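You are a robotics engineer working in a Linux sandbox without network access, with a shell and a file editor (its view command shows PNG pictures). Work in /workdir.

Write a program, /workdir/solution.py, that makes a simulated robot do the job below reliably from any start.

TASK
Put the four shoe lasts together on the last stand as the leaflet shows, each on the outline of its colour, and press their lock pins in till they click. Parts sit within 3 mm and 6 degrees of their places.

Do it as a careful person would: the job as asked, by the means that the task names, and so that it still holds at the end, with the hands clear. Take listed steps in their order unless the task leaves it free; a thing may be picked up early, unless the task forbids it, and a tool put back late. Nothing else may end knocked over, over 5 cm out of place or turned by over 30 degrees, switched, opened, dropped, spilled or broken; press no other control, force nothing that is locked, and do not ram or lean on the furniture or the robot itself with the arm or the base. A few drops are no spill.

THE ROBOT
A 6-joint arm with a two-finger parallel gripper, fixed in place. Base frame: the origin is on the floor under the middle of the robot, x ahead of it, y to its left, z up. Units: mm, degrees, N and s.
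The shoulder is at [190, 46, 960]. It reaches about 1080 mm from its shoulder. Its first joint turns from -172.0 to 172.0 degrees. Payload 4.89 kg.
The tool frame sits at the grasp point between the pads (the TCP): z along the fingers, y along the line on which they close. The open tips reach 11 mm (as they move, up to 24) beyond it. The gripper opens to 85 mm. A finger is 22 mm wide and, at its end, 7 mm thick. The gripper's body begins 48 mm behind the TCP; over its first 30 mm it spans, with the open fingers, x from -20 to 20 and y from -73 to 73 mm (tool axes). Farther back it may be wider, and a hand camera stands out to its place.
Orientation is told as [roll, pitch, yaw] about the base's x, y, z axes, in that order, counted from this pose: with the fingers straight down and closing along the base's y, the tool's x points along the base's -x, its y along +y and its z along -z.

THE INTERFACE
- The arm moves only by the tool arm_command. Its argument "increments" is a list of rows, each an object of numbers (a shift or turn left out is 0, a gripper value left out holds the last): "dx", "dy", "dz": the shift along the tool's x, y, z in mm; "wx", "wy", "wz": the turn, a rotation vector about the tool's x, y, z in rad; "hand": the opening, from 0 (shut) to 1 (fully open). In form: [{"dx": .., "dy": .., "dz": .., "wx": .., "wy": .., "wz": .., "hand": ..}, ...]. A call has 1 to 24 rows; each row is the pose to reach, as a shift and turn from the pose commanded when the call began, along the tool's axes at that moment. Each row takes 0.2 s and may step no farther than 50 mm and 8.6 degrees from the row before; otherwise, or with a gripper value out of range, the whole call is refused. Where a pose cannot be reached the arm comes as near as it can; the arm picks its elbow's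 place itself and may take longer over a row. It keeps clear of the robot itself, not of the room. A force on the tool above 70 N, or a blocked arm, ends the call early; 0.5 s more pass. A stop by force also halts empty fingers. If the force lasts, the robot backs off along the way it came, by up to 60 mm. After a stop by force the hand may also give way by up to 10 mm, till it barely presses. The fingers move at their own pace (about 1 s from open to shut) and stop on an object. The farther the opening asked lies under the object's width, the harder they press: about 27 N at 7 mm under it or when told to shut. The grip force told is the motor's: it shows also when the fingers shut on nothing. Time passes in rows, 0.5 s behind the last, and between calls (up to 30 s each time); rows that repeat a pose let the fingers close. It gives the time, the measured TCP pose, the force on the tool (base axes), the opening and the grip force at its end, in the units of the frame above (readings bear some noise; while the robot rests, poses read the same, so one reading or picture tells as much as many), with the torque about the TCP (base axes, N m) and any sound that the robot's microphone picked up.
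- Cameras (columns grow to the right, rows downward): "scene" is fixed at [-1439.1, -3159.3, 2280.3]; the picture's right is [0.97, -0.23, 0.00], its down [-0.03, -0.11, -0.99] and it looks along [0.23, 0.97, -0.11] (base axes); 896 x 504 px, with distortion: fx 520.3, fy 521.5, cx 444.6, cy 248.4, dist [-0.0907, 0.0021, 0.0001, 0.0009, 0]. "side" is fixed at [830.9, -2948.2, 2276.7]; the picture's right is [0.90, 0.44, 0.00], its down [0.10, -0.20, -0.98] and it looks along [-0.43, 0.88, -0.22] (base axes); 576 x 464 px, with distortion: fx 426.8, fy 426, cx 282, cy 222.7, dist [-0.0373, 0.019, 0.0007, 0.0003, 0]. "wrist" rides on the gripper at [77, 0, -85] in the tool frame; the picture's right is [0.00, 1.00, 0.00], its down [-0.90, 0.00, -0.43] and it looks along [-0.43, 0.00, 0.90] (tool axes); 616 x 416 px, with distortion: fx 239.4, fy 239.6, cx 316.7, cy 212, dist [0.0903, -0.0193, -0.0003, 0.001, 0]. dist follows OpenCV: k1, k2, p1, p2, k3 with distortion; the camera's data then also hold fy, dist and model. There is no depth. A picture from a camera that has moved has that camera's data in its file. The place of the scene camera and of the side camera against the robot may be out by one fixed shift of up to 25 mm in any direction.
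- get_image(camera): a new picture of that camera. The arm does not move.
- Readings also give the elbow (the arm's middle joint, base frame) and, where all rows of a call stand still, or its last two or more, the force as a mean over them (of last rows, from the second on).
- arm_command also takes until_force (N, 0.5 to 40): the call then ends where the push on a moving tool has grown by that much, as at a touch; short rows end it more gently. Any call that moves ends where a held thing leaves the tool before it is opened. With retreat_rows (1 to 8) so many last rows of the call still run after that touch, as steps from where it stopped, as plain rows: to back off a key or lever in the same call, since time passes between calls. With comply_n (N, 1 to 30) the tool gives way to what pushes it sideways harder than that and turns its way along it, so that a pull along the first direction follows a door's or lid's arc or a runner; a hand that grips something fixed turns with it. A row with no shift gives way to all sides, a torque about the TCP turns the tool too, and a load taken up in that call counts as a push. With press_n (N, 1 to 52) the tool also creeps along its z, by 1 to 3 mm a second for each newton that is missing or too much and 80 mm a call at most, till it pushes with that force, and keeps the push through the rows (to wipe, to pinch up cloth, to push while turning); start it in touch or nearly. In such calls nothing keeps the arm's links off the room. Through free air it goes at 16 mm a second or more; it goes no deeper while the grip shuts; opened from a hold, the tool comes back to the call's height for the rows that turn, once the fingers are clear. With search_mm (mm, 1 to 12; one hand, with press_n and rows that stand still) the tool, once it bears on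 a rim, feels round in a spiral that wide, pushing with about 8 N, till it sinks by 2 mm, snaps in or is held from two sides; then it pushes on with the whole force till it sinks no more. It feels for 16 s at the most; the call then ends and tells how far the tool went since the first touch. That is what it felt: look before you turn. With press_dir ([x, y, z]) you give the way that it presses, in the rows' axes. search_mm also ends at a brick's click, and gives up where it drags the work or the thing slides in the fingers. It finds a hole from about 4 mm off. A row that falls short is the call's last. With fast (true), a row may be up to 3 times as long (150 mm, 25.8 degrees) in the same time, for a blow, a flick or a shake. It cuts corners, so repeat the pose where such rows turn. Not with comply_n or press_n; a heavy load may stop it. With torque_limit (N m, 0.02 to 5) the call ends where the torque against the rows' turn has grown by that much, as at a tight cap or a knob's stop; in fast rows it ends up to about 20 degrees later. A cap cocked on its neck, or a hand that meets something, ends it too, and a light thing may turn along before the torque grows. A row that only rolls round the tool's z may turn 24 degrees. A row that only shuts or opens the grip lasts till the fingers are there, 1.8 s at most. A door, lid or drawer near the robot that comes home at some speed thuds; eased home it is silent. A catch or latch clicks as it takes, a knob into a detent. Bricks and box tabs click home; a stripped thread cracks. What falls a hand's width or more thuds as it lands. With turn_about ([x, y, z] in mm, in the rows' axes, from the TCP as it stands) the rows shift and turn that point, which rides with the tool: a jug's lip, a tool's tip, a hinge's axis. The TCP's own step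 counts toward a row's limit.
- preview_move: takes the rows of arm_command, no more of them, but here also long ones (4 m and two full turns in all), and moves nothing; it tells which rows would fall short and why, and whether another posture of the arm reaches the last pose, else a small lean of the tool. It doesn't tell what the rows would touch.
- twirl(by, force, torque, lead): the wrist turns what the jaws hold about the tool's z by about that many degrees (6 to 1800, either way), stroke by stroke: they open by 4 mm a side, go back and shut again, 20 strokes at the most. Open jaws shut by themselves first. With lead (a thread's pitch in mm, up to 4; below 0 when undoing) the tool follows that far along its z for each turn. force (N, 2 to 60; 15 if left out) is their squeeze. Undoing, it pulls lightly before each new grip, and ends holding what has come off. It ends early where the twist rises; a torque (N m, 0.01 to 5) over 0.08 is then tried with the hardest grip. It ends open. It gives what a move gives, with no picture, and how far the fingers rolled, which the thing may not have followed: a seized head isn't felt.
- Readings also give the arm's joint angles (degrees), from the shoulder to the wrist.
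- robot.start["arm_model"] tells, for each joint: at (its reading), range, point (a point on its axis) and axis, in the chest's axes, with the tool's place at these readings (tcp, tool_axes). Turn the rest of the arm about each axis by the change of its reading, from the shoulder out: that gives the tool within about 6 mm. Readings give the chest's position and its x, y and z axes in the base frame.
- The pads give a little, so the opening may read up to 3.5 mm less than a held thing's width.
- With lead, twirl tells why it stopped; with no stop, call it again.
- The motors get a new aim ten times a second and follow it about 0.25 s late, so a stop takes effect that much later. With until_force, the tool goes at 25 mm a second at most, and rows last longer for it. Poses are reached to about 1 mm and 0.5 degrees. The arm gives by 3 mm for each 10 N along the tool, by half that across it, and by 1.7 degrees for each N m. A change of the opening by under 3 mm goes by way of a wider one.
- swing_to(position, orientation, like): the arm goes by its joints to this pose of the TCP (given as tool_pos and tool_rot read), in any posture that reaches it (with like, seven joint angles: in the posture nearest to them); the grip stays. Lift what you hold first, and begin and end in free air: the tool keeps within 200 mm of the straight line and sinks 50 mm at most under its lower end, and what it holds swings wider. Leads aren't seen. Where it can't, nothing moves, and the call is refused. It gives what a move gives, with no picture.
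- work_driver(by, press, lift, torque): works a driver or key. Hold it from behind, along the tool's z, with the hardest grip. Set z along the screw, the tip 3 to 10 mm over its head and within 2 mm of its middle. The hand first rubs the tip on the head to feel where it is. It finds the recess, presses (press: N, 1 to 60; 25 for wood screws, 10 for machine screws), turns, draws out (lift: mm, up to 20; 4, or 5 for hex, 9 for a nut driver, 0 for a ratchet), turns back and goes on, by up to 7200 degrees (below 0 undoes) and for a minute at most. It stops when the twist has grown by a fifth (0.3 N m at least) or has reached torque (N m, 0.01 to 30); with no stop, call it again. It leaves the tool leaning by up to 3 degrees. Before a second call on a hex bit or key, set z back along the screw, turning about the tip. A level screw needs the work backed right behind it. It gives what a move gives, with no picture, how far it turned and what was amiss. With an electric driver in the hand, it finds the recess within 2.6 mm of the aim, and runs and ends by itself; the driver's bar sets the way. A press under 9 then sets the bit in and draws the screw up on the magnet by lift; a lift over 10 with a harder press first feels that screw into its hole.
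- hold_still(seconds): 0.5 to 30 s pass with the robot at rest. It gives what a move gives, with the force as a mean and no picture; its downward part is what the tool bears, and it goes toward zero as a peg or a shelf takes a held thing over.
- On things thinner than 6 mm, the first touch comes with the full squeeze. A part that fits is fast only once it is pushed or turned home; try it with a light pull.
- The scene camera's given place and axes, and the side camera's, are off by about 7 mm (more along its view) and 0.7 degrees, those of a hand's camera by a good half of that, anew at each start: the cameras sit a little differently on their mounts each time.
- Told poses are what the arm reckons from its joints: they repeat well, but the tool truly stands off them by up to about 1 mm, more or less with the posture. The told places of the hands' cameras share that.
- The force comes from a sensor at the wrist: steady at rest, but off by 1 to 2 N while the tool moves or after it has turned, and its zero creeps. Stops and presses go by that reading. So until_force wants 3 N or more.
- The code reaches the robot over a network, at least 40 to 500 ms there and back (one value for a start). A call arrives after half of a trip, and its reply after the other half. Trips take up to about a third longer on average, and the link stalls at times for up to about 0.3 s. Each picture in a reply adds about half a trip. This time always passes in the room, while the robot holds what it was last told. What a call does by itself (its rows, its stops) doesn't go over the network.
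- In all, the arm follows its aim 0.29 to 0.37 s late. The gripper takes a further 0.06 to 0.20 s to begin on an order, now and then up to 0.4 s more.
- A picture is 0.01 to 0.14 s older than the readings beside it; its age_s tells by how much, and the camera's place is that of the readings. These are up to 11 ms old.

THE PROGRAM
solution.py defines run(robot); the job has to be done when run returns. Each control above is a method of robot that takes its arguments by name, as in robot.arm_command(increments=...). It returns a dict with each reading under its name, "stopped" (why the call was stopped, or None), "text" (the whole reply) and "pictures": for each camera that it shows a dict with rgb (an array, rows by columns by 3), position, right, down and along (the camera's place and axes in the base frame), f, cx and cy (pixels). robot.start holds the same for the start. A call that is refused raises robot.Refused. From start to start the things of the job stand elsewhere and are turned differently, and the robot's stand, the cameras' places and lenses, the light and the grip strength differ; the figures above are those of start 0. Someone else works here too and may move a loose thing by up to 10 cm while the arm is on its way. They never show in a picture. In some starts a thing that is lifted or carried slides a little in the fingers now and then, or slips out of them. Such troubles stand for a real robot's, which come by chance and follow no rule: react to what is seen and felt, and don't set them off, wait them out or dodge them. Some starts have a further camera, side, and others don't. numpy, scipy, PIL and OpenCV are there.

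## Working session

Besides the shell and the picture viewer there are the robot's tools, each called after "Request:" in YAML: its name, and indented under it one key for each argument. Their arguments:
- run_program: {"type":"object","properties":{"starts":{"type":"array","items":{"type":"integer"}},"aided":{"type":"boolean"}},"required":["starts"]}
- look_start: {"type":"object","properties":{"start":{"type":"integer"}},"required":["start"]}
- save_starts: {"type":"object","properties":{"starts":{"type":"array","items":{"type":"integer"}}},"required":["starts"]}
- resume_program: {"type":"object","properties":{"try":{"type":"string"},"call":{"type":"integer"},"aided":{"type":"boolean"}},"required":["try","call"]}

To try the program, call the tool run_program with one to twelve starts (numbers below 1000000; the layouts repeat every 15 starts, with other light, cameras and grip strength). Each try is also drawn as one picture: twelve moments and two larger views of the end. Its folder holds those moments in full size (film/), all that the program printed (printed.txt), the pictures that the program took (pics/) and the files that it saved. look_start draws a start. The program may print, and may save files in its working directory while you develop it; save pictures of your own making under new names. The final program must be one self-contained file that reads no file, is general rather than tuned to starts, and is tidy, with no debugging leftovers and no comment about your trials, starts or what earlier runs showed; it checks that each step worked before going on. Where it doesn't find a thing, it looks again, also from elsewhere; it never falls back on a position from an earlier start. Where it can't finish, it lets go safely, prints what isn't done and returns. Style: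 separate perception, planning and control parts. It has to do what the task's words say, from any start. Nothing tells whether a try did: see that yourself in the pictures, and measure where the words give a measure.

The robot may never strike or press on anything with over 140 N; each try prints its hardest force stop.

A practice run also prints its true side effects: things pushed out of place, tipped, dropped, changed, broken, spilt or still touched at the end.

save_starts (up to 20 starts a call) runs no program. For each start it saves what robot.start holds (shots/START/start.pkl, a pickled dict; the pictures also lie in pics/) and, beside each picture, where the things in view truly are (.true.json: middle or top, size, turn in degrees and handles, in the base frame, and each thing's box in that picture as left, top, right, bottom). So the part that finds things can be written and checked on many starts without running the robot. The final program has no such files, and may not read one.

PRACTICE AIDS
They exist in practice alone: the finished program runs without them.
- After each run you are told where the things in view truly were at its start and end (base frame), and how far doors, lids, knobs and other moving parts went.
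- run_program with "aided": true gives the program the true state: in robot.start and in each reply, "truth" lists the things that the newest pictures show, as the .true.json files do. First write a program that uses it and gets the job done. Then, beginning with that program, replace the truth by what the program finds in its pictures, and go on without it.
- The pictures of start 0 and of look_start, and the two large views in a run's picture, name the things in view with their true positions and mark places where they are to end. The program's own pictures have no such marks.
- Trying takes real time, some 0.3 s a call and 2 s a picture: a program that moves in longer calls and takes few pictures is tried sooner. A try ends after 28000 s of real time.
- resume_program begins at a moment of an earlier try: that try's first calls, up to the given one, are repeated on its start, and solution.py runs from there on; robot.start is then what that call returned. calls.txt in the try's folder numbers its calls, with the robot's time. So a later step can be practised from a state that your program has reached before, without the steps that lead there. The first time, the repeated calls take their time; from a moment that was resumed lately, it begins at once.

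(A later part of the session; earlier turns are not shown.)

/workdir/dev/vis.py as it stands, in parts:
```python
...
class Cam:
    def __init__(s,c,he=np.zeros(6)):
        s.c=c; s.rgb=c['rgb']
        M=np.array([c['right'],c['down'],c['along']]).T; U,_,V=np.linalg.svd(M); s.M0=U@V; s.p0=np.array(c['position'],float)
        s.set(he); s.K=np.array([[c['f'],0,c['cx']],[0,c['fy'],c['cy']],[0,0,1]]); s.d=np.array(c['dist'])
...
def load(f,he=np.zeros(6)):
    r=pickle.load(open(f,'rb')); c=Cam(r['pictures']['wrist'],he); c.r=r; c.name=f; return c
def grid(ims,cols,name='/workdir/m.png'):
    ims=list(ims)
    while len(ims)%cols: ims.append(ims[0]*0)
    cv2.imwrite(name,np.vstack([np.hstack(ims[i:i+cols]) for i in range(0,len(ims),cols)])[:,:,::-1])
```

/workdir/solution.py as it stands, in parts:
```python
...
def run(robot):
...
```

View /workdir/m.png

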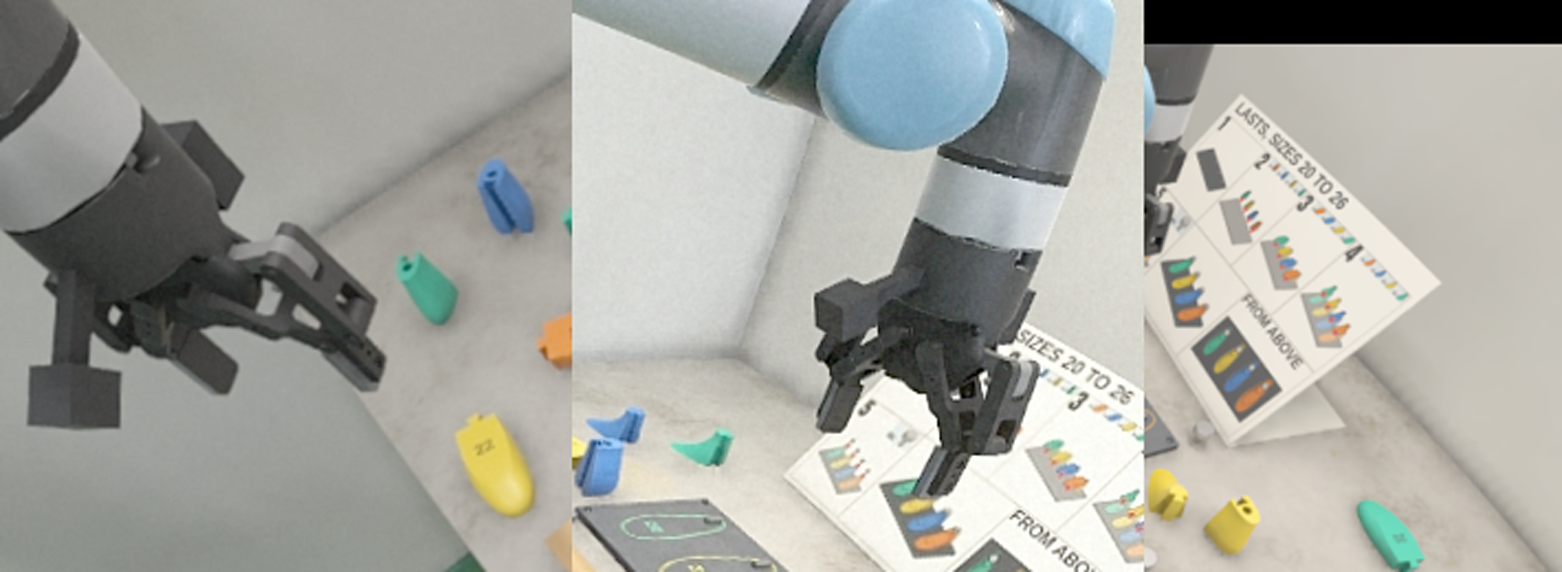

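```bash
mkdir -p /workdir/src; cd /workdir/src; cat > 10_head.py <<'EOF'
"""Assembles four shoe lasts on their stand: heels, foreparts, instep blocks, lock pins.

Lengths are in mm, angles in degrees and poses are 4 x 4 matrices in the base frame, unless
a name or a comment says otherwise. The file has five parts: geometry, models, perception,
planning and control.
"""
import itertools
from dataclasses import dataclass

import cv2
import numpy as np
from scipy import ndimage
from scipy.interpolate import CubicSpline
from scipy.optimize import least_squares
from scipy.spatial import ConvexHull, cKDTree
from scipy.spatial.transform import Rotation
from scipy.special import comb

# ======================================================================================
# Geometry
# ======================================================================================

UP = np.array([0.0, 0.0, 1.0])
FINGERS_DOWN = np.diag([-1.0, 1.0, -1.0])


def rotation(x=0.0, y=0.0, z=0.0):
    """The matrix of a rotation vector."""
    return cv2.Rodrigues(np.radians([x, y, z]))[0]


def rotation_vector(matrix):
    return Rotation.from_matrix(matrix).as_rotvec(degrees=True)


def frame(position=(0.0, 0.0, 0.0), axes=np.eye(3)):
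    pose = np.eye(4)
    pose[:3, :3], pose[:3, 3] = axes, position
    return pose


def inverse(pose):
    return frame(-pose[:3, :3].T @ pose[:3, 3], pose[:3, :3].T)


def apply(pose, points):
    return np.asarray(points) @ pose[:3, :3].T + pose[:3, 3]


def shifted(pose, shift):
    return frame(shift) @ pose


def nudged(pose, step, pivot):
    """The pose turned about the pivot by step[3:] and shifted by step[:3]."""
    turn = rotation(*step[3:])
    return frame(pivot + step[:3] - turn @ pivot, turn) @ pose


def step_between(old, new, pivot):
    """The step for which nudged(old, step, pivot) is new."""
    change = new @ inverse(old)
    return np.r_[apply(change, pivot) - pivot, rotation_vector(change[:3, :3])]


def length(vector):
    return np.linalg.norm(vector, axis=-1)


def unit(vector):
    return vector / np.maximum(length(vector), 1e-9)[..., None]


def angle_between(a, b):
    return np.degrees(np.arccos(np.clip(unit(a) @ unit(b), -1, 1)))


def heading(vector):
    return np.degrees(np.arctan2(vector[1], vector[0]))


def wrapped(angle):
    return (angle + 180) % 360 - 180


def least_turn(a, b):
    """The rotation vector that takes direction a to direction b by the shortest way."""
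    axis = np.cross(a, b)
    if length(axis) < 1e-9:
        axis = np.cross(a, [1.0, 0.3, 0.1])
    return unit(axis) * angle_between(a, b)


def tilt_of(pose):
    return angle_between(pose[:3, 2], UP)


def tool_axes(yaw, lean=0.0, towards=0.0):
    """Fingers down and turned by yaw, then with their tips leant towards a heading."""
    return rotation(*(rotation(z=towards) @ [0, -lean, 0])) @ rotation(z=yaw) @ FINGERS_DOWN


def box_corners(low, high):
    return np.array(list(itertools.product(*zip(low, high))), float)


def box_points(low, high, spacing):
    """A lattice that fills a box, its faces included."""
    ticks = [np.linspace(a, b, int(np.ceil((b - a) / spacing)) + 1) for a, b in zip(low, high)]
    return np.stack(np.meshgrid(*ticks, indexing="ij"), -1).reshape(-1, len(ticks))


def circle(radius, z, count=32):
    angle = np.linspace(0, 2 * np.pi, count, endpoint=False)
    return np.c_[radius * np.cos(angle), radius * np.sin(angle), np.full(count, float(z))]


EOF
cat > 20_models.py <<'EOF'
# ======================================================================================
# Models
# ======================================================================================
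# A last part's frame lies under the middle of its joint face: x to the toe, z up. A pin's
# frame lies at its tip. The stand's frame lies on its top, amid the four joint faces.

COLOURS = ("green", "yellow", "blue", "orange")
KINDS = ("heel", "forepart", "instep")
HUE = {"green": 160, "yellow": 51, "blue": 214, "orange": 23}
SCALE = {"green": 134 / 150, "yellow": 142 / 150, "blue": 1.0, "orange": 158 / 150}
PLACE_Y = {"green": -132.0, "yellow": -44.0, "blue": 44.0, "orange": 132.0}

STAND_BOX = ((-55, -184, -12), (124, 184, 0))
OUTLINE = [
    (104.3, 1.7), (103.8, 8.5), (100.1, 15.7), (89.3, 22.2), (70.6, 25.9), (49.4, 26.5),
    (30.3, 24.9), (14.2, 22.5), (-0.8, 20.4), (-16.9, 18.0), (-31.7, 14.1), (-41.1, 8.3),
    (-44.3, 1.7), (-43.2, -5.1), (-36.8, -11.7), (-22.9, -16.7), (-5.5, -19.8), (11.9, -22.1),
    (30.3, -24.9), (51.8, -26.1), (71.3, -22.9), (85.9, -17.6), (96.6, -11.6), (102.2, -5.0)]

# Level sections of the 150 mm last: height, length, Bezier weights of the half width.
SECTIONS = {
    "heel": [
        (0, 38.56, 15.34, 14.43, 13.70, 16.28), (3, 41.72, 18.39, 17.28, 16.81, 20.00),
        (9, 44.22, 20.36, 19.07, 18.36, 22.70), (18, 44.97, 20.98, 19.73, 19.19, 23.68),
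        (30, 42.59, 19.25, 18.98, 18.82, 23.62), (43, 40.59, 16.49, 17.46, 17.30, 22.95),
        (56, 38.50, 13.31, 14.89, 14.44, 20.42), (68, 37.42, 11.84, 14.10, 13.67, 19.39)],
    "forepart": [
        (0, 103.23, 14.78, 15.76, 24.57, 33.50, 25.04, 39.29),
        (2, 105.35, 17.59, 18.92, 27.50, 35.81, 27.12, 42.91),
        (6, 105.55, 19.82, 21.09, 29.02, 36.71, 28.30, 44.53),
        (11, 103.60, 20.64, 22.25, 29.01, 35.98, 28.35, 44.14),
        (16, 93.97, 20.92, 22.46, 27.33, 33.71, 26.90, 41.52),
        (19.5, 84.39, 21.02, 23.03, 24.81, 31.38, 25.52, 38.20),
        (22, 76.05, 20.63, 22.46, 23.44, 29.55, 23.77, 35.73)],
    "instep": [
        (0, 74.68, 20.30, 24.41, 25.21, 32.42), (4, 63.72, 19.94, 22.16, 23.01, 28.68),
        (10, 49.44, 18.72, 19.76, 20.18, 24.67), (18, 34.91, 17.06, 17.31, 17.18, 20.73),
        (27, 24.30, 14.89, 14.63, 14.17, 17.26), (37, 17.54, 12.74, 12.28, 11.40, 14.28),
        (46, 15.21, 11.71, 11.89, 10.54, 13.23)]}
LEVELS = {"heel": (0, 1, 3, 6, 10, 15, 22, 30, 38, 46, 54, 61, 68),
          "forepart": (0, 1, 2.5, 5, 8, 11, 14, 16, 18, 20, 21, 22),
          "instep": (0, 2, 5, 9, 13, 18, 23, 28, 33, 38, 42, 46)}
TOE_SWING = CubicSpline([0, 45, 62, 80, 106], [0, 0.04, 0.6, 2.2, 4.05], bc_type="natural")
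TONGUE_DEPTH, TONGUE_ROOT, TONGUE_TIP = 8.07, 4.06, 6.82
PIN_HOLE = np.array([-16.7, 0.0, 68.0])
PIN_SHANK, PIN_LENGTH, PIN_RADIUS, SHANK_RADIUS = 21.0, 31.0, 12.5, 4.6

CAMERA_ON_TOOL = frame((76.8, 0.0, -84.6), rotation(z=90) @ rotation(x=-25.5))


class Shape:
    """A solid made of convex pieces, each a set of indices into the points."""

    def __init__(self, rings, extra=None):
        ends = np.cumsum([0] + [len(ring) for ring in rings])
        self.pieces = [np.arange(a, b) for a, b in zip(ends, ends[2:])]
        self.points = np.vstack(rings)
        if extra is not None:
            self.pieces.append(len(self.points) + np.arange(len(extra)))
            self.points = np.vstack([self.points, extra])
        hulls = [ConvexHull(self.points[piece], qhull_options="QJ") for piece in self.pieces]
        lattice = box_points(self.points.min(0) + 0.1, self.points.max(0) - 0.1, 2.0)
        depth = np.full(len(lattice), np.inf)
        for hull in hulls:
            near = np.abs(lattice[:, 2] - hull.points[:, 2].mean()) <= np.ptp(hull.points[:, 2])
            outside = (lattice[near] @ hull.equations[:, :3].T + hull.equations[:, 3]).max(1)
            depth[near] = np.minimum(depth[near], outside)
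        solid = lattice[depth <= 0]
        self.centre = solid.mean(0)
        self.radius = length(self.points - self.centre).max()
        self.dense = np.vstack([self.points, solid])
        self.cloud = self.dense[np.unique(np.round(self.dense / 4.5), axis=0, return_index=True)[1]]


def last_part_shape(kind, scale):
    table = np.array(SECTIONS[kind], float)
    angle = np.linspace(-np.pi / 2, np.pi / 2, 41)
    along, degree = np.cos(angle), table.shape[1] - 3
    bezier = np.array([comb(degree, k) * along ** k * (1 - along) ** (degree - k)
                       for k in range(degree + 1)])
    section_at = CubicSpline(table[:, 0], table[:, 1:], bc_type="natural")
    rings = []
    for z in LEVELS[kind]:
        section = section_at(z)
        x, y = section[0] * along, section[1:] @ bezier * np.sin(angle)
        x, y = (-x, y) if kind == "heel" else (x, y + TOE_SWING(x))
        rings.append(np.c_[scale * x, scale * y, np.full(len(x), float(z))])
    if kind == "heel":
        return Shape(rings)
    tongue = [(x, side * y, z) for z, bevel in ((0, 1), (1, 0), (LEVELS[kind][-1], 0))
              for x, y in ((0, TONGUE_ROOT - bevel), (bevel - TONGUE_DEPTH, TONGUE_TIP - 1.4 * bevel))
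              for side in (-1, 1)]
    return Shape(rings, np.array(tongue, float))


def pin_shape():
    profile = [(SHANK_RADIUS - 1, 0), (SHANK_RADIUS, 1), (SHANK_RADIUS, PIN_SHANK - 0.1),
               (PIN_RADIUS, PIN_SHANK), (PIN_RADIUS, PIN_LENGTH - 1.2), (PIN_RADIUS - 1.2, PIN_LENGTH)]
    return Shape([circle(radius, z) for radius, z in profile])


SHAPES = {(kind, colour): last_part_shape(kind, SCALE[colour])
          for kind in KINDS for colour in COLOURS}
SHAPES["pin", None] = pin_shape()


def outline_points(colour, count):
    """Evenly spread points of a painted outline, in the stand's frame."""
    curve = CubicSpline(np.linspace(0, 1, len(OUTLINE) + 1), OUTLINE + OUTLINE[:1], bc_type="periodic")
    fine = np.linspace(0, 1, 400)
    way = np.r_[0, np.cumsum(length(np.diff(curve(fine), axis=0)))]
    flat = curve(np.interp(np.linspace(0, way[-1], count, endpoint=False), way, fine))
    return np.c_[flat * SCALE[colour] + [0, PLACE_Y[colour]], np.zeros(count)]


OUTLINES = {colour: outline_points(colour, 120) for colour in COLOURS}


@dataclass(eq=False)
class Part:
    kind: str
    colour: object
    pose: np.ndarray
    placed: bool = False

    @property
    def shape(self):
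        return SHAPES[self.kind, self.colour]

    @property
    def centre(self):
        return apply(self.pose, self.shape.centre)

    @property
    def points(self):
        return apply(self.pose, self.shape.points)

    def at(self, pose):
        return Part(self.kind, self.colour, pose, self.placed)


def finger_reach(gap):
    """How far the finger tips stand beyond the TCP at this opening."""
    return 24.0 - 57.0 + np.sqrt(57.0 ** 2 - (gap / 2 - 6.0) ** 2)


def finger_boxes(gap):
    """Boxes in the tool frame round the pads, the fingers' backs and their links."""
    tip, inner = finger_reach(gap), gap / 2
    right = [((-11, inner, tip - 38), (11, inner + 8, tip)),
             ((-11, inner, tip - 38), (11, inner + 15, tip - 6)),
             ((-14, inner + 2, tip - 56), (14, inner + 30, tip - 34)),
             ((-20, min(inner + 2, 18), -78), (20, max(inner + 32, 66), tip - 50))]
    return right + [((a[0], -b[1], a[2]), (b[0], -a[1], b[2])) for a, b in right]


BODY_BOXES = [((-20, -40, -78), (20, 40, -48)), ((-40, -48, -190), (40, 48, -72)),
              ((-66, -26, -150), (-38, 26, -88)), ((38, -20, -135), (100, 20, -76))]

EOF
cat > 30_view.py <<'EOF'

# ======================================================================================
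# Perception: pictures
# ======================================================================================

def sample(image, pixels):
    """Interpolated values of an image at an array of rows of pixels."""
    pixels = pixels.astype(np.float32)
    return cv2.remap(image, pixels[..., 0], pixels[..., 1], cv2.INTER_LINEAR,
                     borderMode=cv2.BORDER_REPLICATE)


def fill_hull(mask, pixels, value=1):
    hull = cv2.convexHull(np.round(np.clip(pixels, -1e4, 1e4) * 16).astype(np.int32))
    cv2.fillConvexPoly(mask, hull, value, shift=4)


def grown(mask, pixels):
    disc = cv2.getStructuringElement(cv2.MORPH_ELLIPSE, (2 * pixels + 1, 2 * pixels + 1))
    return cv2.dilate(mask.astype(np.uint8), disc) > 0


class View:
    """A picture of the wrist camera, with its lens, its true pose and its colours."""

    def __init__(self, picture, gap, mount_error=np.eye(4)):
        left, _, right = np.linalg.svd(np.c_[picture["right"], picture["down"], picture["along"]])
        self.told_pose = frame(picture["position"], left @ right)
        self.tool = self.told_pose @ inverse(CAMERA_ON_TOOL)
        self.focus = np.array([picture["f"], picture.get("fy", picture["f"])])
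        self.middle = np.array([picture["cx"], picture["cy"]])
        self.distortion = np.array(picture.get("dist", np.zeros(5)), float)
        self.gap, self.rgb = gap, np.asarray(picture["rgb"])
        self.size = np.array(self.rgb.shape[1::-1])
        self._split_colours()
        self.set_mount_error(mount_error)

    def _split_colours(self):
        """Brightness and a two-channel chroma, with the camera's colour cast taken out."""
        rgb = self.rgb.astype(np.float32)
        some = rgb[::4, ::4].reshape(-1, 3)
        greys = some[(some.max(1) > 60) & (some.max(1) < 248) & (np.ptp(some, axis=1) < 0.28 * some.max(1))]
        if len(greys) > 200:
            rgb /= np.median(greys / greys.mean(1, keepdims=True), axis=0)
        self.grey = rgb.mean(2)
        self.chroma = rgb @ np.array([[1, 0], [-0.5, 0.866], [-0.5, -0.866]], np.float32)

    def set_mount_error(self, mount_error):
        self.pose = self.told_pose @ mount_error
        self.eye = self.pose[:3, 3]
        hand = np.zeros(self.grey.shape, np.uint8)
        for box in finger_boxes(self.gap) + BODY_BOXES[:1]:
            corners = apply(self.tool, box_points(*box, 12.0))
            fill_hull(hand, self.project(corners[self.depth(corners) > 15]))
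        self.hand = hand > 0

    def depth(self, points):
        return (points - self.eye) @ self.pose[:3, 2]

    def project(self, points):
        local = (points - self.eye) @ self.pose[:3, :3]
        depth = np.maximum(local[..., 2], 1.0)
        x, y = local[..., 0] / depth, local[..., 1] / depth
        k1, k2, p1, p2, k3 = self.distortion
        r2 = np.minimum(x * x + y * y, 3.0)
        gain = 1 + r2 * (k1 + r2 * (k2 + r2 * k3)) + 2 * np.clip(p1 * y + p2 * x, -0.1, 0.1)
        return np.stack([x * gain + p2 * r2, y * gain + p1 * r2], -1) * self.focus + self.middle

    def rays(self, pixels):
        bent = (np.reshape(pixels, (-1, 1, 2)) - self.middle) / self.focus
        flat = cv2.undistortPoints(bent, np.eye(3), self.distortion)[:, 0]
        return np.c_[flat, np.ones(len(flat))] @ self.pose[:3, :3].T

    def on_level(self, pixels, z):
        """Where the pixels' rays meet a level plane; rays that miss it end far away."""
        rays = self.rays(pixels)
        return self.eye + rays * ((z - self.eye[2]) / np.minimum(rays[:, 2:], -1e-3))

    def shows(self, pixels, hidden=None, border=2):
        """Which pixels lie in the picture, and neither behind the hand nor in a mask."""
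        inside = ((pixels >= border) & (pixels <= self.size - 1 - border)).all(-1)
        at = np.round(np.clip(pixels, 0, self.size - 1)).astype(int)
        blocked = self.hand if hidden is None else self.hand | hidden
        return inside & ~blocked[at[..., 1], at[..., 0]]

    def tint(self, colour, pixels=None):
        """The chroma along a colour's hue and across it, everywhere or at some pixels."""
        chroma = self.chroma if pixels is None else sample(self.chroma, pixels)
        turned = chroma @ rotation(z=HUE[colour])[:2, :2].astype(np.float32)
        return turned[..., 0], turned[..., 1]

    def colour_mask(self, colour):
        along, across = (cv2.blur(channel, (3, 3)) for channel in self.tint(colour))
        return (along > 12 + 0.2 * self.grey) & (np.abs(across) < 0.23 * along)

    def silhouette(self, part):
        mask = np.zeros(self.grey.shape, np.uint8)
        points = part.points
        if self.depth(points).min() > 10:
            pixels = self.project(points)
            for piece in part.shape.pieces:
                fill_hull(mask, pixels[piece])
        return mask > 0

    def edge_rows(self, points, normals, pivot):
        """How far edge points move along their normals, in pixels, for each unit of a step."""
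        moved = self.project(points + 0.01 * np.eye(3)[:, None]) - self.project(points)
        by_shift = (moved * normals).sum(-1).T / 0.01
        return np.c_[by_shift, np.radians(np.cross(points - pivot, by_shift))]


def profile_pixels(pixels, normals, offsets):
    return pixels[:, None] + normals[:, None] * offsets[:, None]


def peak_offsets(values, offsets, margin, half_width, floor):
    """Index and refined offset of each row's highest value, away from the row's ends."""
    index = values[:, margin:-margin].argmax(1) + margin
    around = index[:, None] + np.arange(-half_width, half_width + 1)
    near = np.take_along_axis(values, around, 1)
    weight = np.maximum(near - floor * near[:, half_width, None], 0) + 1e-9
    return index, (weight * offsets[around]).sum(1) / weight.sum(1)


def normal_equations(rows, misses, tolerance):
    """Least-squares terms in which misses far beyond the tolerance count little."""
    weighted = rows / (1 + (misses / tolerance) ** 2)[:, None]
    return weighted.T @ rows, weighted.T @ misses


EOF
cat > 35_stand.py <<'EOF'
# ======================================================================================
# Perception: the stand and the camera's mount
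# ======================================================================================

def painted_line_pixels(view, colour):
    """Pixels of thin lines of this colour on a dark ground."""
    ground = cv2.morphologyEx(view.grey, cv2.MORPH_OPEN, np.ones((7, 7), np.uint8))
    along, across = view.tint(colour)
    line = (view.grey > 1.15 * ground + 6) & (along > 16) & (np.abs(across) < 0.25 * along)
    solid = cv2.erode((along > 16).astype(np.uint8), np.ones((7, 7), np.uint8))
    return np.argwhere(line & ~grown(solid, 6) & ~view.hand)[:, ::-1].astype(float)


def vote_for_stand(view, heights):
    """The stand pose that most line pixels agree with, roughly, or None."""
    cell, cells = 8.0, 200
    lines = {colour: painted_line_pixels(view, colour) for colour in COLOURS}
    lines = {colour: px[::len(px) // 70 + 1] for colour, px in lines.items() if len(px) > 20}
    if len(lines) < 2:
        return None
    best_votes, best = 0, None
    corner = view.eye[:2] - cell * cells / 2
    for z in heights:
        seen = {colour: view.on_level(px, z)[:, None, :2] - corner for colour, px in lines.items()}
        for yaw in range(0, 360, 3):
            axes = rotation(z=yaw)
            origins = np.vstack([(points - OUTLINES[colour][::3] @ axes[:2].T).reshape(-1, 2)
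                                 for colour, points in seen.items()])
            at = np.floor(origins / cell).astype(int)
            at = at[((at >= 0) & (at < cells)).all(1)]
            votes = np.bincount(at[:, 0] * cells + at[:, 1], minlength=1)
            if votes.max() > best_votes:
                place = corner + cell * (np.array(divmod(votes.argmax(), cells)) + 0.5)
                best_votes, best = votes.max(), frame((*place, z), axes)
    return best


def outline_misses(view, stand, reach, hidden):
    """Outline points, their normals in the picture and how far off the painted lines run."""
    found = []
    offsets = np.arange(-reach - 5, reach + 5.1, 0.5)
    for colour, outline in OUTLINES.items():
        points = apply(stand, outline)
        pixels = view.project(points)
        normals = unit(np.roll(pixels, 1, 0) - np.roll(pixels, -1, 0))[:, ::-1] * [1, -1]
        profile = profile_pixels(pixels, normals, offsets)
        along, across = view.tint(colour, profile)
        index, miss = peak_offsets(ndimage.gaussian_filter1d(along, 1.5), offsets, 10, 7, 0.4)
        row = np.arange(len(points))
        peak = along[row, index]
        good = ((peak > 14) & (np.abs(across[row, index]) < 0.35 * peak)
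                & (np.abs(along[row, index - 10]) < 0.3 * peak)
                & (np.abs(along[row, index + 10]) < 0.3 * peak)
                & view.shows(profile, hidden).all(1) & (view.depth(points) > 60))
        found.append((points[good], normals[good], miss[good]))
    return [np.concatenate(column) for column in zip(*found)]


def fit_stand(view, stand, reaches=(8, 6, 4, 3, 2, 1.5, 1.5), hidden=None):
    """The stand's pose as one view shows it, the fit's weight matrix and its support."""
    for reach in reaches:
        points, normals, misses = outline_misses(view, stand, reach, hidden)
        weight, pull = normal_equations(view.edge_rows(points, normals, stand[:3, 3]), misses, reach / 3)
        stand = nudged(stand, np.linalg.solve(weight + np.diag([0.02] * 3 + [1.0] * 3), pull), stand[:3, 3])
    return stand, weight, int((np.abs(misses) < 0.7).sum())


def find_stand(view, heights):
    """The stand's pose, level and good to a few mm, or None where the view doesn't show it."""
    guess = vote_for_stand(view, heights)
    if guess is None:
        return None
    stand, _, support = fit_stand(view, guess)
    if support < 220 or tilt_of(stand) > 5:
        return None
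    return frame(stand[:3, 3], rotation(z=heading(stand[:3, 0])))


def calibrate(views, stand):
    """The camera's mount error and the stand's pose that make the views agree, or None."""
    arm_scatter = np.diag([0.2] * 3 + [0.06] * 3) ** 2
    fits = []
    for view in views:
        seen, weight, support = fit_stand(view, stand)
        if support > 150:
            scatter = 0.1 * np.linalg.inv(weight) + arm_scatter
            fits.append((view, inverse(view.pose) @ seen, np.linalg.cholesky(np.linalg.inv(scatter)).T))
    if len(fits) < 5:
        return None

    def unpack(x):
        return frame(x[:3], rotation(*x[3:6])), nudged(stand, x[6:], stand[:3, 3])

    def disagreement(x):
        error, pose = unpack(x)
        terms = [root @ step_between(pose, view.told_pose @ error @ local, pose[:3, 3])
                 for view, local, root in fits]
        return np.concatenate(terms + [x[:3] / 6, x[3:6], np.degrees(pose[:2, 2]) / 0.08])

    return unpack(least_squares(disagreement, np.zeros(12), loss="soft_l1", f_scale=2.0).x)


EOF
cat > 40_parts.py <<'EOF'
# ======================================================================================
# Perception: coloured parts
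# ======================================================================================

EDGE_INSET = 0.3  # pixels: colour fades just inside a part's true contour


def contour(view, part, spacing=2.0):
    """Points along a part's silhouette: in space, in the picture, and their outward normals."""
    points = part.points
    pixels = view.project(points)
    if view.depth(points).min() < 20 or (pixels.max(0) < 0).any() or (pixels.min(0) > view.size).any():
        return np.zeros((0, 3)), np.zeros((0, 2)), np.zeros((0, 2))
    corner, zoom = pixels.min(0) - 5, min(4.0, 1000 / np.ptp(pixels, axis=0).max())
    mask = np.zeros(((np.ptp(pixels, axis=0)[::-1] + 10) * zoom + 2).astype(int), np.uint8)
    hulls = [piece[cv2.convexHull(pixels[piece].astype(np.float32), returnPoints=False)[:, 0]]
             for piece in part.shape.pieces]
    for hull in hulls:
        cv2.fillConvexPoly(mask, np.round((pixels[hull] - corner) * zoom * 16).astype(np.int32), 1, shift=4)
    start, end = np.concatenate(hulls), np.concatenate([np.roll(hull, -1) for hull in hulls])
    sides = pixels[end] - pixels[start]
    way = np.r_[0, np.cumsum(length(sides))]
    stations = np.arange(1e-3, way[-1], spacing)
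    side = np.searchsorted(way, stations) - 1
    share = ((stations - way[side]) / np.diff(way)[side])[:, None]
    on_edge, along = pixels[start[side]] + share * sides[side], unit(sides[side])
    normals = along[:, ::-1] * [1, -1]

    def filled(offset):
        at = np.round((on_edge + offset - corner) * zoom).astype(int)
        return mask[at[:, 1], at[:, 0]] > 0

    keep = (~filled(0.45 * normals) & ~filled(1.5 * normals) & ~filled(3 * normals)
            & filled(1.5 * along - normals) & filled(-1.5 * along - normals))
    local = part.shape.points[start[side]] * (1 - share) + part.shape.points[end[side]] * share
    if part.kind == "heel":
        keep &= (local[:, 0] < -0.5) | (np.abs(local[:, 1]) > 6.5)
    return apply(part.pose, local[keep]), on_edge[keep], normals[keep]


def colour_edges(view, colour, pixels, normals, reach):
    """How far along each normal the colour ends, and where such an edge was found at all."""
    offsets = np.arange(-reach - 3.5, reach + 3.6, 0.5)
    along, across = view.tint(colour, profile_pixels(pixels, normals, offsets))
    index, miss = peak_offsets(-ndimage.gaussian_filter1d(along, 1.0, order=1), offsets, 7, 4, 0.25)
    row = np.arange(len(pixels))
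    inner, outer = along[row, index - 6], along[row, index + 6]
    good = (inner > 20) & (np.abs(across[row, index - 6]) < 0.3 * inner) & (outer < 0.45 * inner)
    return miss + EDGE_INSET, good


def part_misses(view, part, reach, hidden=None):
    """Edge rows and misses of a part's contour, and how many contour points are in view."""
    points, pixels, normals = contour(view, part)
    shown = view.shows(pixels + 3 * normals, hidden) & view.shows(pixels - 2 * normals, hidden)
    if shown.sum() < 4:
        return np.zeros((0, 6)), np.zeros(0), 0
    points, pixels, normals = points[shown], pixels[shown], normals[shown]
    misses, good = colour_edges(view, part.colour, pixels, normals, reach)
    return view.edge_rows(points[good], normals[good], part.centre), misses[good], len(points)


ON_ITS_BASE = np.array([50, 50, 0.02, 0.02, 0.02, 50])


def fit_part(views, part, freedom=ON_ITS_BASE, reaches=(6, 4, 2.5, 1.5, 1.5), hidden=None):
    """The part moved onto its edges in the views, and the share of its contour that fits.

    freedom tells how far it is expected to shift and turn along and about each axis.
    """
    first, stiffness = part, np.diag(0.3 / np.asarray(freedom, float) ** 2)
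    for reach in reaches:
        found = [part_misses(view, part, reach, mask)
                 for view, mask in zip(views, hidden or [None] * len(views))]
        rows, misses = (np.concatenate([item[k] for item in found]) for k in (0, 1))
        weight, pull = normal_equations(rows, misses, reach / 3)
        back = step_between(part.pose, first.pose, part.centre)
        step = np.linalg.solve(weight + stiffness + 0.05 * np.eye(6), pull + stiffness @ back)
        part = part.at(nudged(part.pose, step, part.centre))
    return part, (np.abs(misses - rows @ step) < 0.8).sum() / max(sum(item[2] for item in found), 25)


EOF
cat > 60_kin.py <<'EOF'
# ======================================================================================
# Planning: the arm's reach
# ======================================================================================

class Kinematics:
    """Closed-form joint angles of the arm in its elbow-up posture."""

    def __init__(self, start):
        model = start["arm_model"]
        point, axis = np.array(model["point"]), np.array(model["axis"])
        self.base = np.array(start["chest position"]) + point[0]
        self.upper_arm = length(np.cross(point[3] - point[1], axis[1]))
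        self.forearm = length(np.cross(point[4] - point[3], axis[1]))
        self.side_offset = (point[5] - point[0]) @ axis[1]
        self.wrist_link = abs((point[6] - point[5]) @ axis[5])
        self.hand_length = (np.array(model["tcp"]) - point[5]) @ axis[6]
        self.roll_limit = model["range"][6][1] - 3.0

    def solve(self, tool):
        """The last joint's angle and points along the wrist and forearm, or None if out of reach."""
        x_axis, y_axis, z_axis = tool[:3, :3].T
        wrist = tool[:3, 3] - self.hand_length * z_axis - self.base
        if length(wrist[:2]) < 270:
            return None
        first = heading(wrist) - np.degrees(np.arcsin(self.side_offset / length(wrist[:2])))
        ahead, left, _ = rotation(z=first).T
        link = unit(np.cross(z_axis, left))
        joint = wrist - self.wrist_link * link - self.side_offset * left
        a, b, span = self.upper_arm, self.forearm, length(joint)
        bend = np.degrees(np.arccos(np.clip((span ** 2 - a * a - b * b) / (2 * a * b), -1, 1)))
        if not 18 < bend < 152 or abs(z_axis @ left) > 0.93 or joint @ ahead < 150:
            return None
        raised = np.arctan2(joint[2], joint @ ahead) + np.arccos((span ** 2 + a * a - b * b) / (2 * a * span))
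        elbow = a * (np.cos(raised) * ahead + np.sin(raised) * UP)
        roll = np.degrees(np.arctan2(y_axis @ link, -x_axis @ link))
        spots = [wrist, wrist - self.wrist_link * link, joint + 60 * left, joint,
                 0.75 * joint + 0.25 * elbow]
        return roll, np.array(spots) + self.base

    def reaches(self, tool, spare=0.0):
        solution = self.solve(tool)
        return solution is not None and abs(solution[0]) <= self.roll_limit - spare

    def bearing(self, position):
        """The heading of a place from the first joint's axis."""
        return heading(position - self.base)

    def neutral_yaw(self, position):
        """The yaw of a downward tool at which the last joint stands in its middle."""
        distance = max(length((position - self.base)[:2]), 2 * self.side_offset)
        return self.bearing(position) - np.degrees(np.arcsin(self.side_offset / distance))

    def coordinates(self, tool):
        """Position, lean and yaw; the yaw is unwrapped so that it tells the last joint's side."""
        lean = least_turn(-UP, tool[:3, 2])
        yaw = heading(-rotation(*lean).T @ tool[:3, 0])
        solution = self.solve(tool)
        near = self.neutral_yaw(tool[:3, 3]) - (solution[0] if solution else 0.0)
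        return np.r_[tool[:3, 3], lean[:2], near + wrapped(yaw - near)]

    def between(self, start, goal, stride=40.0, turn=7.5):
        """Poses from just after start to goal that never roll the last joint past its stops."""
        a, b = self.coordinates(start), self.coordinates(goal)
        angle = length((b - a)[3:5]) + abs((b - a)[5])
        count = max(1, int(np.ceil(max(length((b - a)[:3]) / stride, angle / turn) - 1e-6)))
        return [frame(c[:3], rotation(c[3], c[4]) @ tool_axes(c[5]))
                for c in np.linspace(a, b, count + 1)[1:]]


def looking_at(target, axes, distance, slant=12.0):
    """The tool pose whose camera sees a target at this distance, slanted to the tool's z."""
    ray = rotation(y=-slant) @ UP
    return frame(target - axes @ (CAMERA_ON_TOOL[:3, 3] + distance * ray), axes)


EOF
cat > 70_arm.py <<'EOF'
# ======================================================================================
# Control: the arm
# ======================================================================================

class Arm:
    """Sends poses to the robot and keeps its latest readings."""

    MOST_ROWS, FULL_GAP = 24, 85.0

    def __init__(self, robot):
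        self.robot = robot
        self.kinematics = Kinematics(robot.start)
        self.mount_error = np.eye(4)
        self._read(robot.start)
        self.aim = self.pose

    def _read(self, reply):
        self.reply = reply
        axes = Rotation.from_euler("xyz", reply["tool_rot"], degrees=True).as_matrix()
        self.pose = frame(reply["tool_pos"], axes @ FINGERS_DOWN)
        self.force = np.array(reply.get("mean force", reply["contact_force"]), float)
        self.gap = float(reply["finger_gap"])

    def follow(self, poses, gap=None, **options):
        """Runs through the poses; tells whether the arm got to the end."""
        for first in range(0, len(poses), self.MOST_ROWS):
            batch = poses[first:first + self.MOST_ROWS]
            rows = []
            for pose in batch:
                change = inverse(self.aim) @ pose
                values = np.r_[change[:3, 3], np.radians(rotation_vector(change[:3, :3]))]
                rows.append(dict(zip(("dx", "dy", "dz", "wx", "wy", "wz"), np.round(values, 6).tolist())))
                if gap is not None:
                    rows[-1]["hand"] = float(np.clip(gap / self.FULL_GAP, 0, 1))
            self._read(self.robot.arm_command(increments=rows, **options))
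            if self.reply["stopped"] or "out of reach" in self.reply["text"]:
                self.aim = self.pose
                return False
            self.aim = batch[-1]
        return True

    def move(self, *goals, stride=40.0, turn=7.5, rest=0, gap=None, **options):
        """Goes through the goals in straight lines, then rests for so many rows."""
        poses = [self.aim]
        for goal in goals:
            poses += self.kinematics.between(poses[-1], goal, stride, turn)
        return self.follow(poses[1:] + poses[-1:] * rest, gap, **options)

    def grip(self, gap):
        self.follow([self.aim], gap)

    def look(self):
        picture = self.robot.get_image(camera="wrist")["pictures"]["wrist"]
        return View(picture, self.gap, self.mount_error)


EOF
cd ..; cat > build.sh <<'EOF'
#!/bin/bash
# build.sh [extra dev files appended after the core]
cd /workdir; cat src/*.py > dev/core.py; cat dev/core.py "$@" > solution.py; python -c "import ast;ast.parse(open('solution.py').read())"
EOF
chmod +x build.sh; ./build.sh; cd dev; cat > t3.py <<'EOF'
import time; t=time.time()
from core import *
import pickle,glob
print('import',time.time()-t)
np.set_printoptions(precision=2,suppress=True,linewidth=170)
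for k,s in SHAPES.items(): print(k,s.centre,len(s.cloud),len(s.dense))
kin=Kinematics(pickle.load(open('../shots/12/start.pkl','rb')))
for f in sorted(glob.glob('../runs/005_start12/*.pkl'))[::9]:
    r=pickle.load(open(f,'rb')); v=View(r['pictures']['wrist'],85); s=kin.solve(v.tool); print(r['joints'],s and round(s[0],1))
for i in range(15):
    s=pickle.load(open(f'../shots/{i}/start.pkl','rb')); t=time.time(); v=View(s['pictures']['wrist'],85); t1=time.time()
    st=find_stand(v,np.arange(690,820,12)); print(i,None if st is None else (st[:3,3],heading(st[:3,0])),t1-t,time.time()-t1)
    if i==12: S=st
vs=[View(pickle.load(open(f,'rb'))['pictures']['wrist'],85) for f in sorted(glob.glob('../runs/004_start12/stand*.pkl'))]
for sel in (range(15),[0,2,4,5,7,11,12],[1,3,5,6,9,10,12],[0,2,5,7,9,12]):
    t=time.time(); e,st=calibrate([vs[k] for k in sel],S); print(e[:3,3],rotation_vector(e[:3,:3]),st[:3,3],heading(st[:3,0]),np.degrees(st[:2,2]),time.time()-t)
ims=[]
for f in sorted(glob.glob('../runs/005_start12/hand*.pkl')):
    r=pickle.load(open(f,'rb')); v=View(r['pictures']['wrist'],r['gap'],e); im=v.rgb.copy(); im[grown(v.hand,1)&~v.hand]=(255,0,255); ims.append(im)
from vis import grid; grid(ims,3)
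EOF
python t3.py
```

```text
import 0.8743956089019775
('heel', 'green') [-15.82  -0.    31.37] 963 9167
('heel', 'yellow') [-16.82   0.    31.41] 1086 10520
('heel', 'blue') [-17.79  -0.    31.33] 1183 11443
('heel', 'orange') [-18.78   0.    31.33] 1306 12448
('forepart', 'green') [40.6   0.58 10.43] 1196 11106
('forepart', 'yellow') [42.68  0.59 10.45] 1325 12133
('forepart', 'blue') [45.16  0.63 10.44] 1457 13798
('forepart', 'orange') [48.37  0.68 10.43] 1613 14825
('instep', 'green') [16.64 -0.02 14.42] 681 6064
('instep', 'yellow') [18.08 -0.02 14.24] 753 6877
('instep', 'blue') [19.38  0.03 14.14] 826 7448
('instep', 'orange') [20.57 -0.02 14.13] 889 8108
('pin', None) [ 0.   -0.   23.13] 148 1176
[-52.7, 44.2, 0.0, 73.8, 117.9, 90.0, 151.9] 151.9
[-52.8, 44.1, 0.0, 74.0, 118.2, 90.1, -148.4] -148.4
[3.2, 36.8, 0.0, 89.8, 126.8, 90.1, -109.4] -109.3
[-11.5, 16.8, 0.0, 129.6, 139.0, 52.7, -102.4] -102.3
[4.4, 47.1, 0.0, 81.6, 145.1, 70.8, -48.6] -48.6
[-21.7, 17.4, 0.0, 107.2, 124.6, 90.1, -22.0] -22.0
[0.7, 15.8, 0.0, 121.8, 137.7, 90.1, -109.9] -109.9
[-73.8, 24.2, 0.0, 121.6, 142.8, 50.2, -95.1] -95.0
[-35.6, 26.2, 0.0, 78.4, 104.6, 90.0, -35.7] -35.6
[25.6, 47.5, 0.0, 93.4, 174.6, 99.9, 14.3] 14.4
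0 None 0.012543201446533203 0.5343790054321289
1 (array([ 569.8 , -137.31,  748.3 ]), np.float64(-179.82588636312818)) 0.012719869613647461 0.6737442016601562
2 None 0.012478351593017578 0.47962427139282227
3 (array([ 584.58, -355.13,  746.78]), np.float64(135.30979612962614)) 0.011493206024169922 0.6841132640838623
4 None 0.011855125427246094 0.509892463684082
5 None 0.011327028274536133 0.3036332130432129
6 None 0.011934995651245117 0.00974130630493164
7 None 0.011587858200073242 0.30858278274536133
8 None 0.011527776718139648 0.6525218486785889
9 None 0.011651754379272461 0.6227052211761475
10 None 0.011200666427612305 0.4108273983001709
11 None 0.011568069458007812 0.6543662548065186
12 (array([718.32, -87.25, 749.04]), np.float64(179.6227399366399)) 0.011812210083007812 0.6532189846038818
13 None 0.01172637939453125 0.010074615478515625
14 (array([ 718.37, -138.5 ,  745.2 ]), np.float64(179.87176024214446)) 0.011748790740966797 0.6002528667449951
[-1.64 -0.02 -4.88] [ 0.4   0.31 -0.23] [714.12 -85.77 752.01] 179.94895746550128 [0.01 0.08] 0.4237363338470459
[-1.6  -0.36 -4.69] [ 0.37  0.31 -0.23] [714.15 -85.76 751.71] 179.9449515064696 [0.01 0.08] 0.1843891143798828
[-1.59 -0.14 -4.83] [ 0.4   0.29 -0.19] [714.03 -85.72 751.95] 179.89723546829407 [0.   0.08] 0.19632983207702637
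[-1.61 -0.12 -4.86] [ 0.38  0.3  -0.22] [714.14 -85.69 752.01] 179.9390493427267 [0.   0.08] 0.16045117378234863
```

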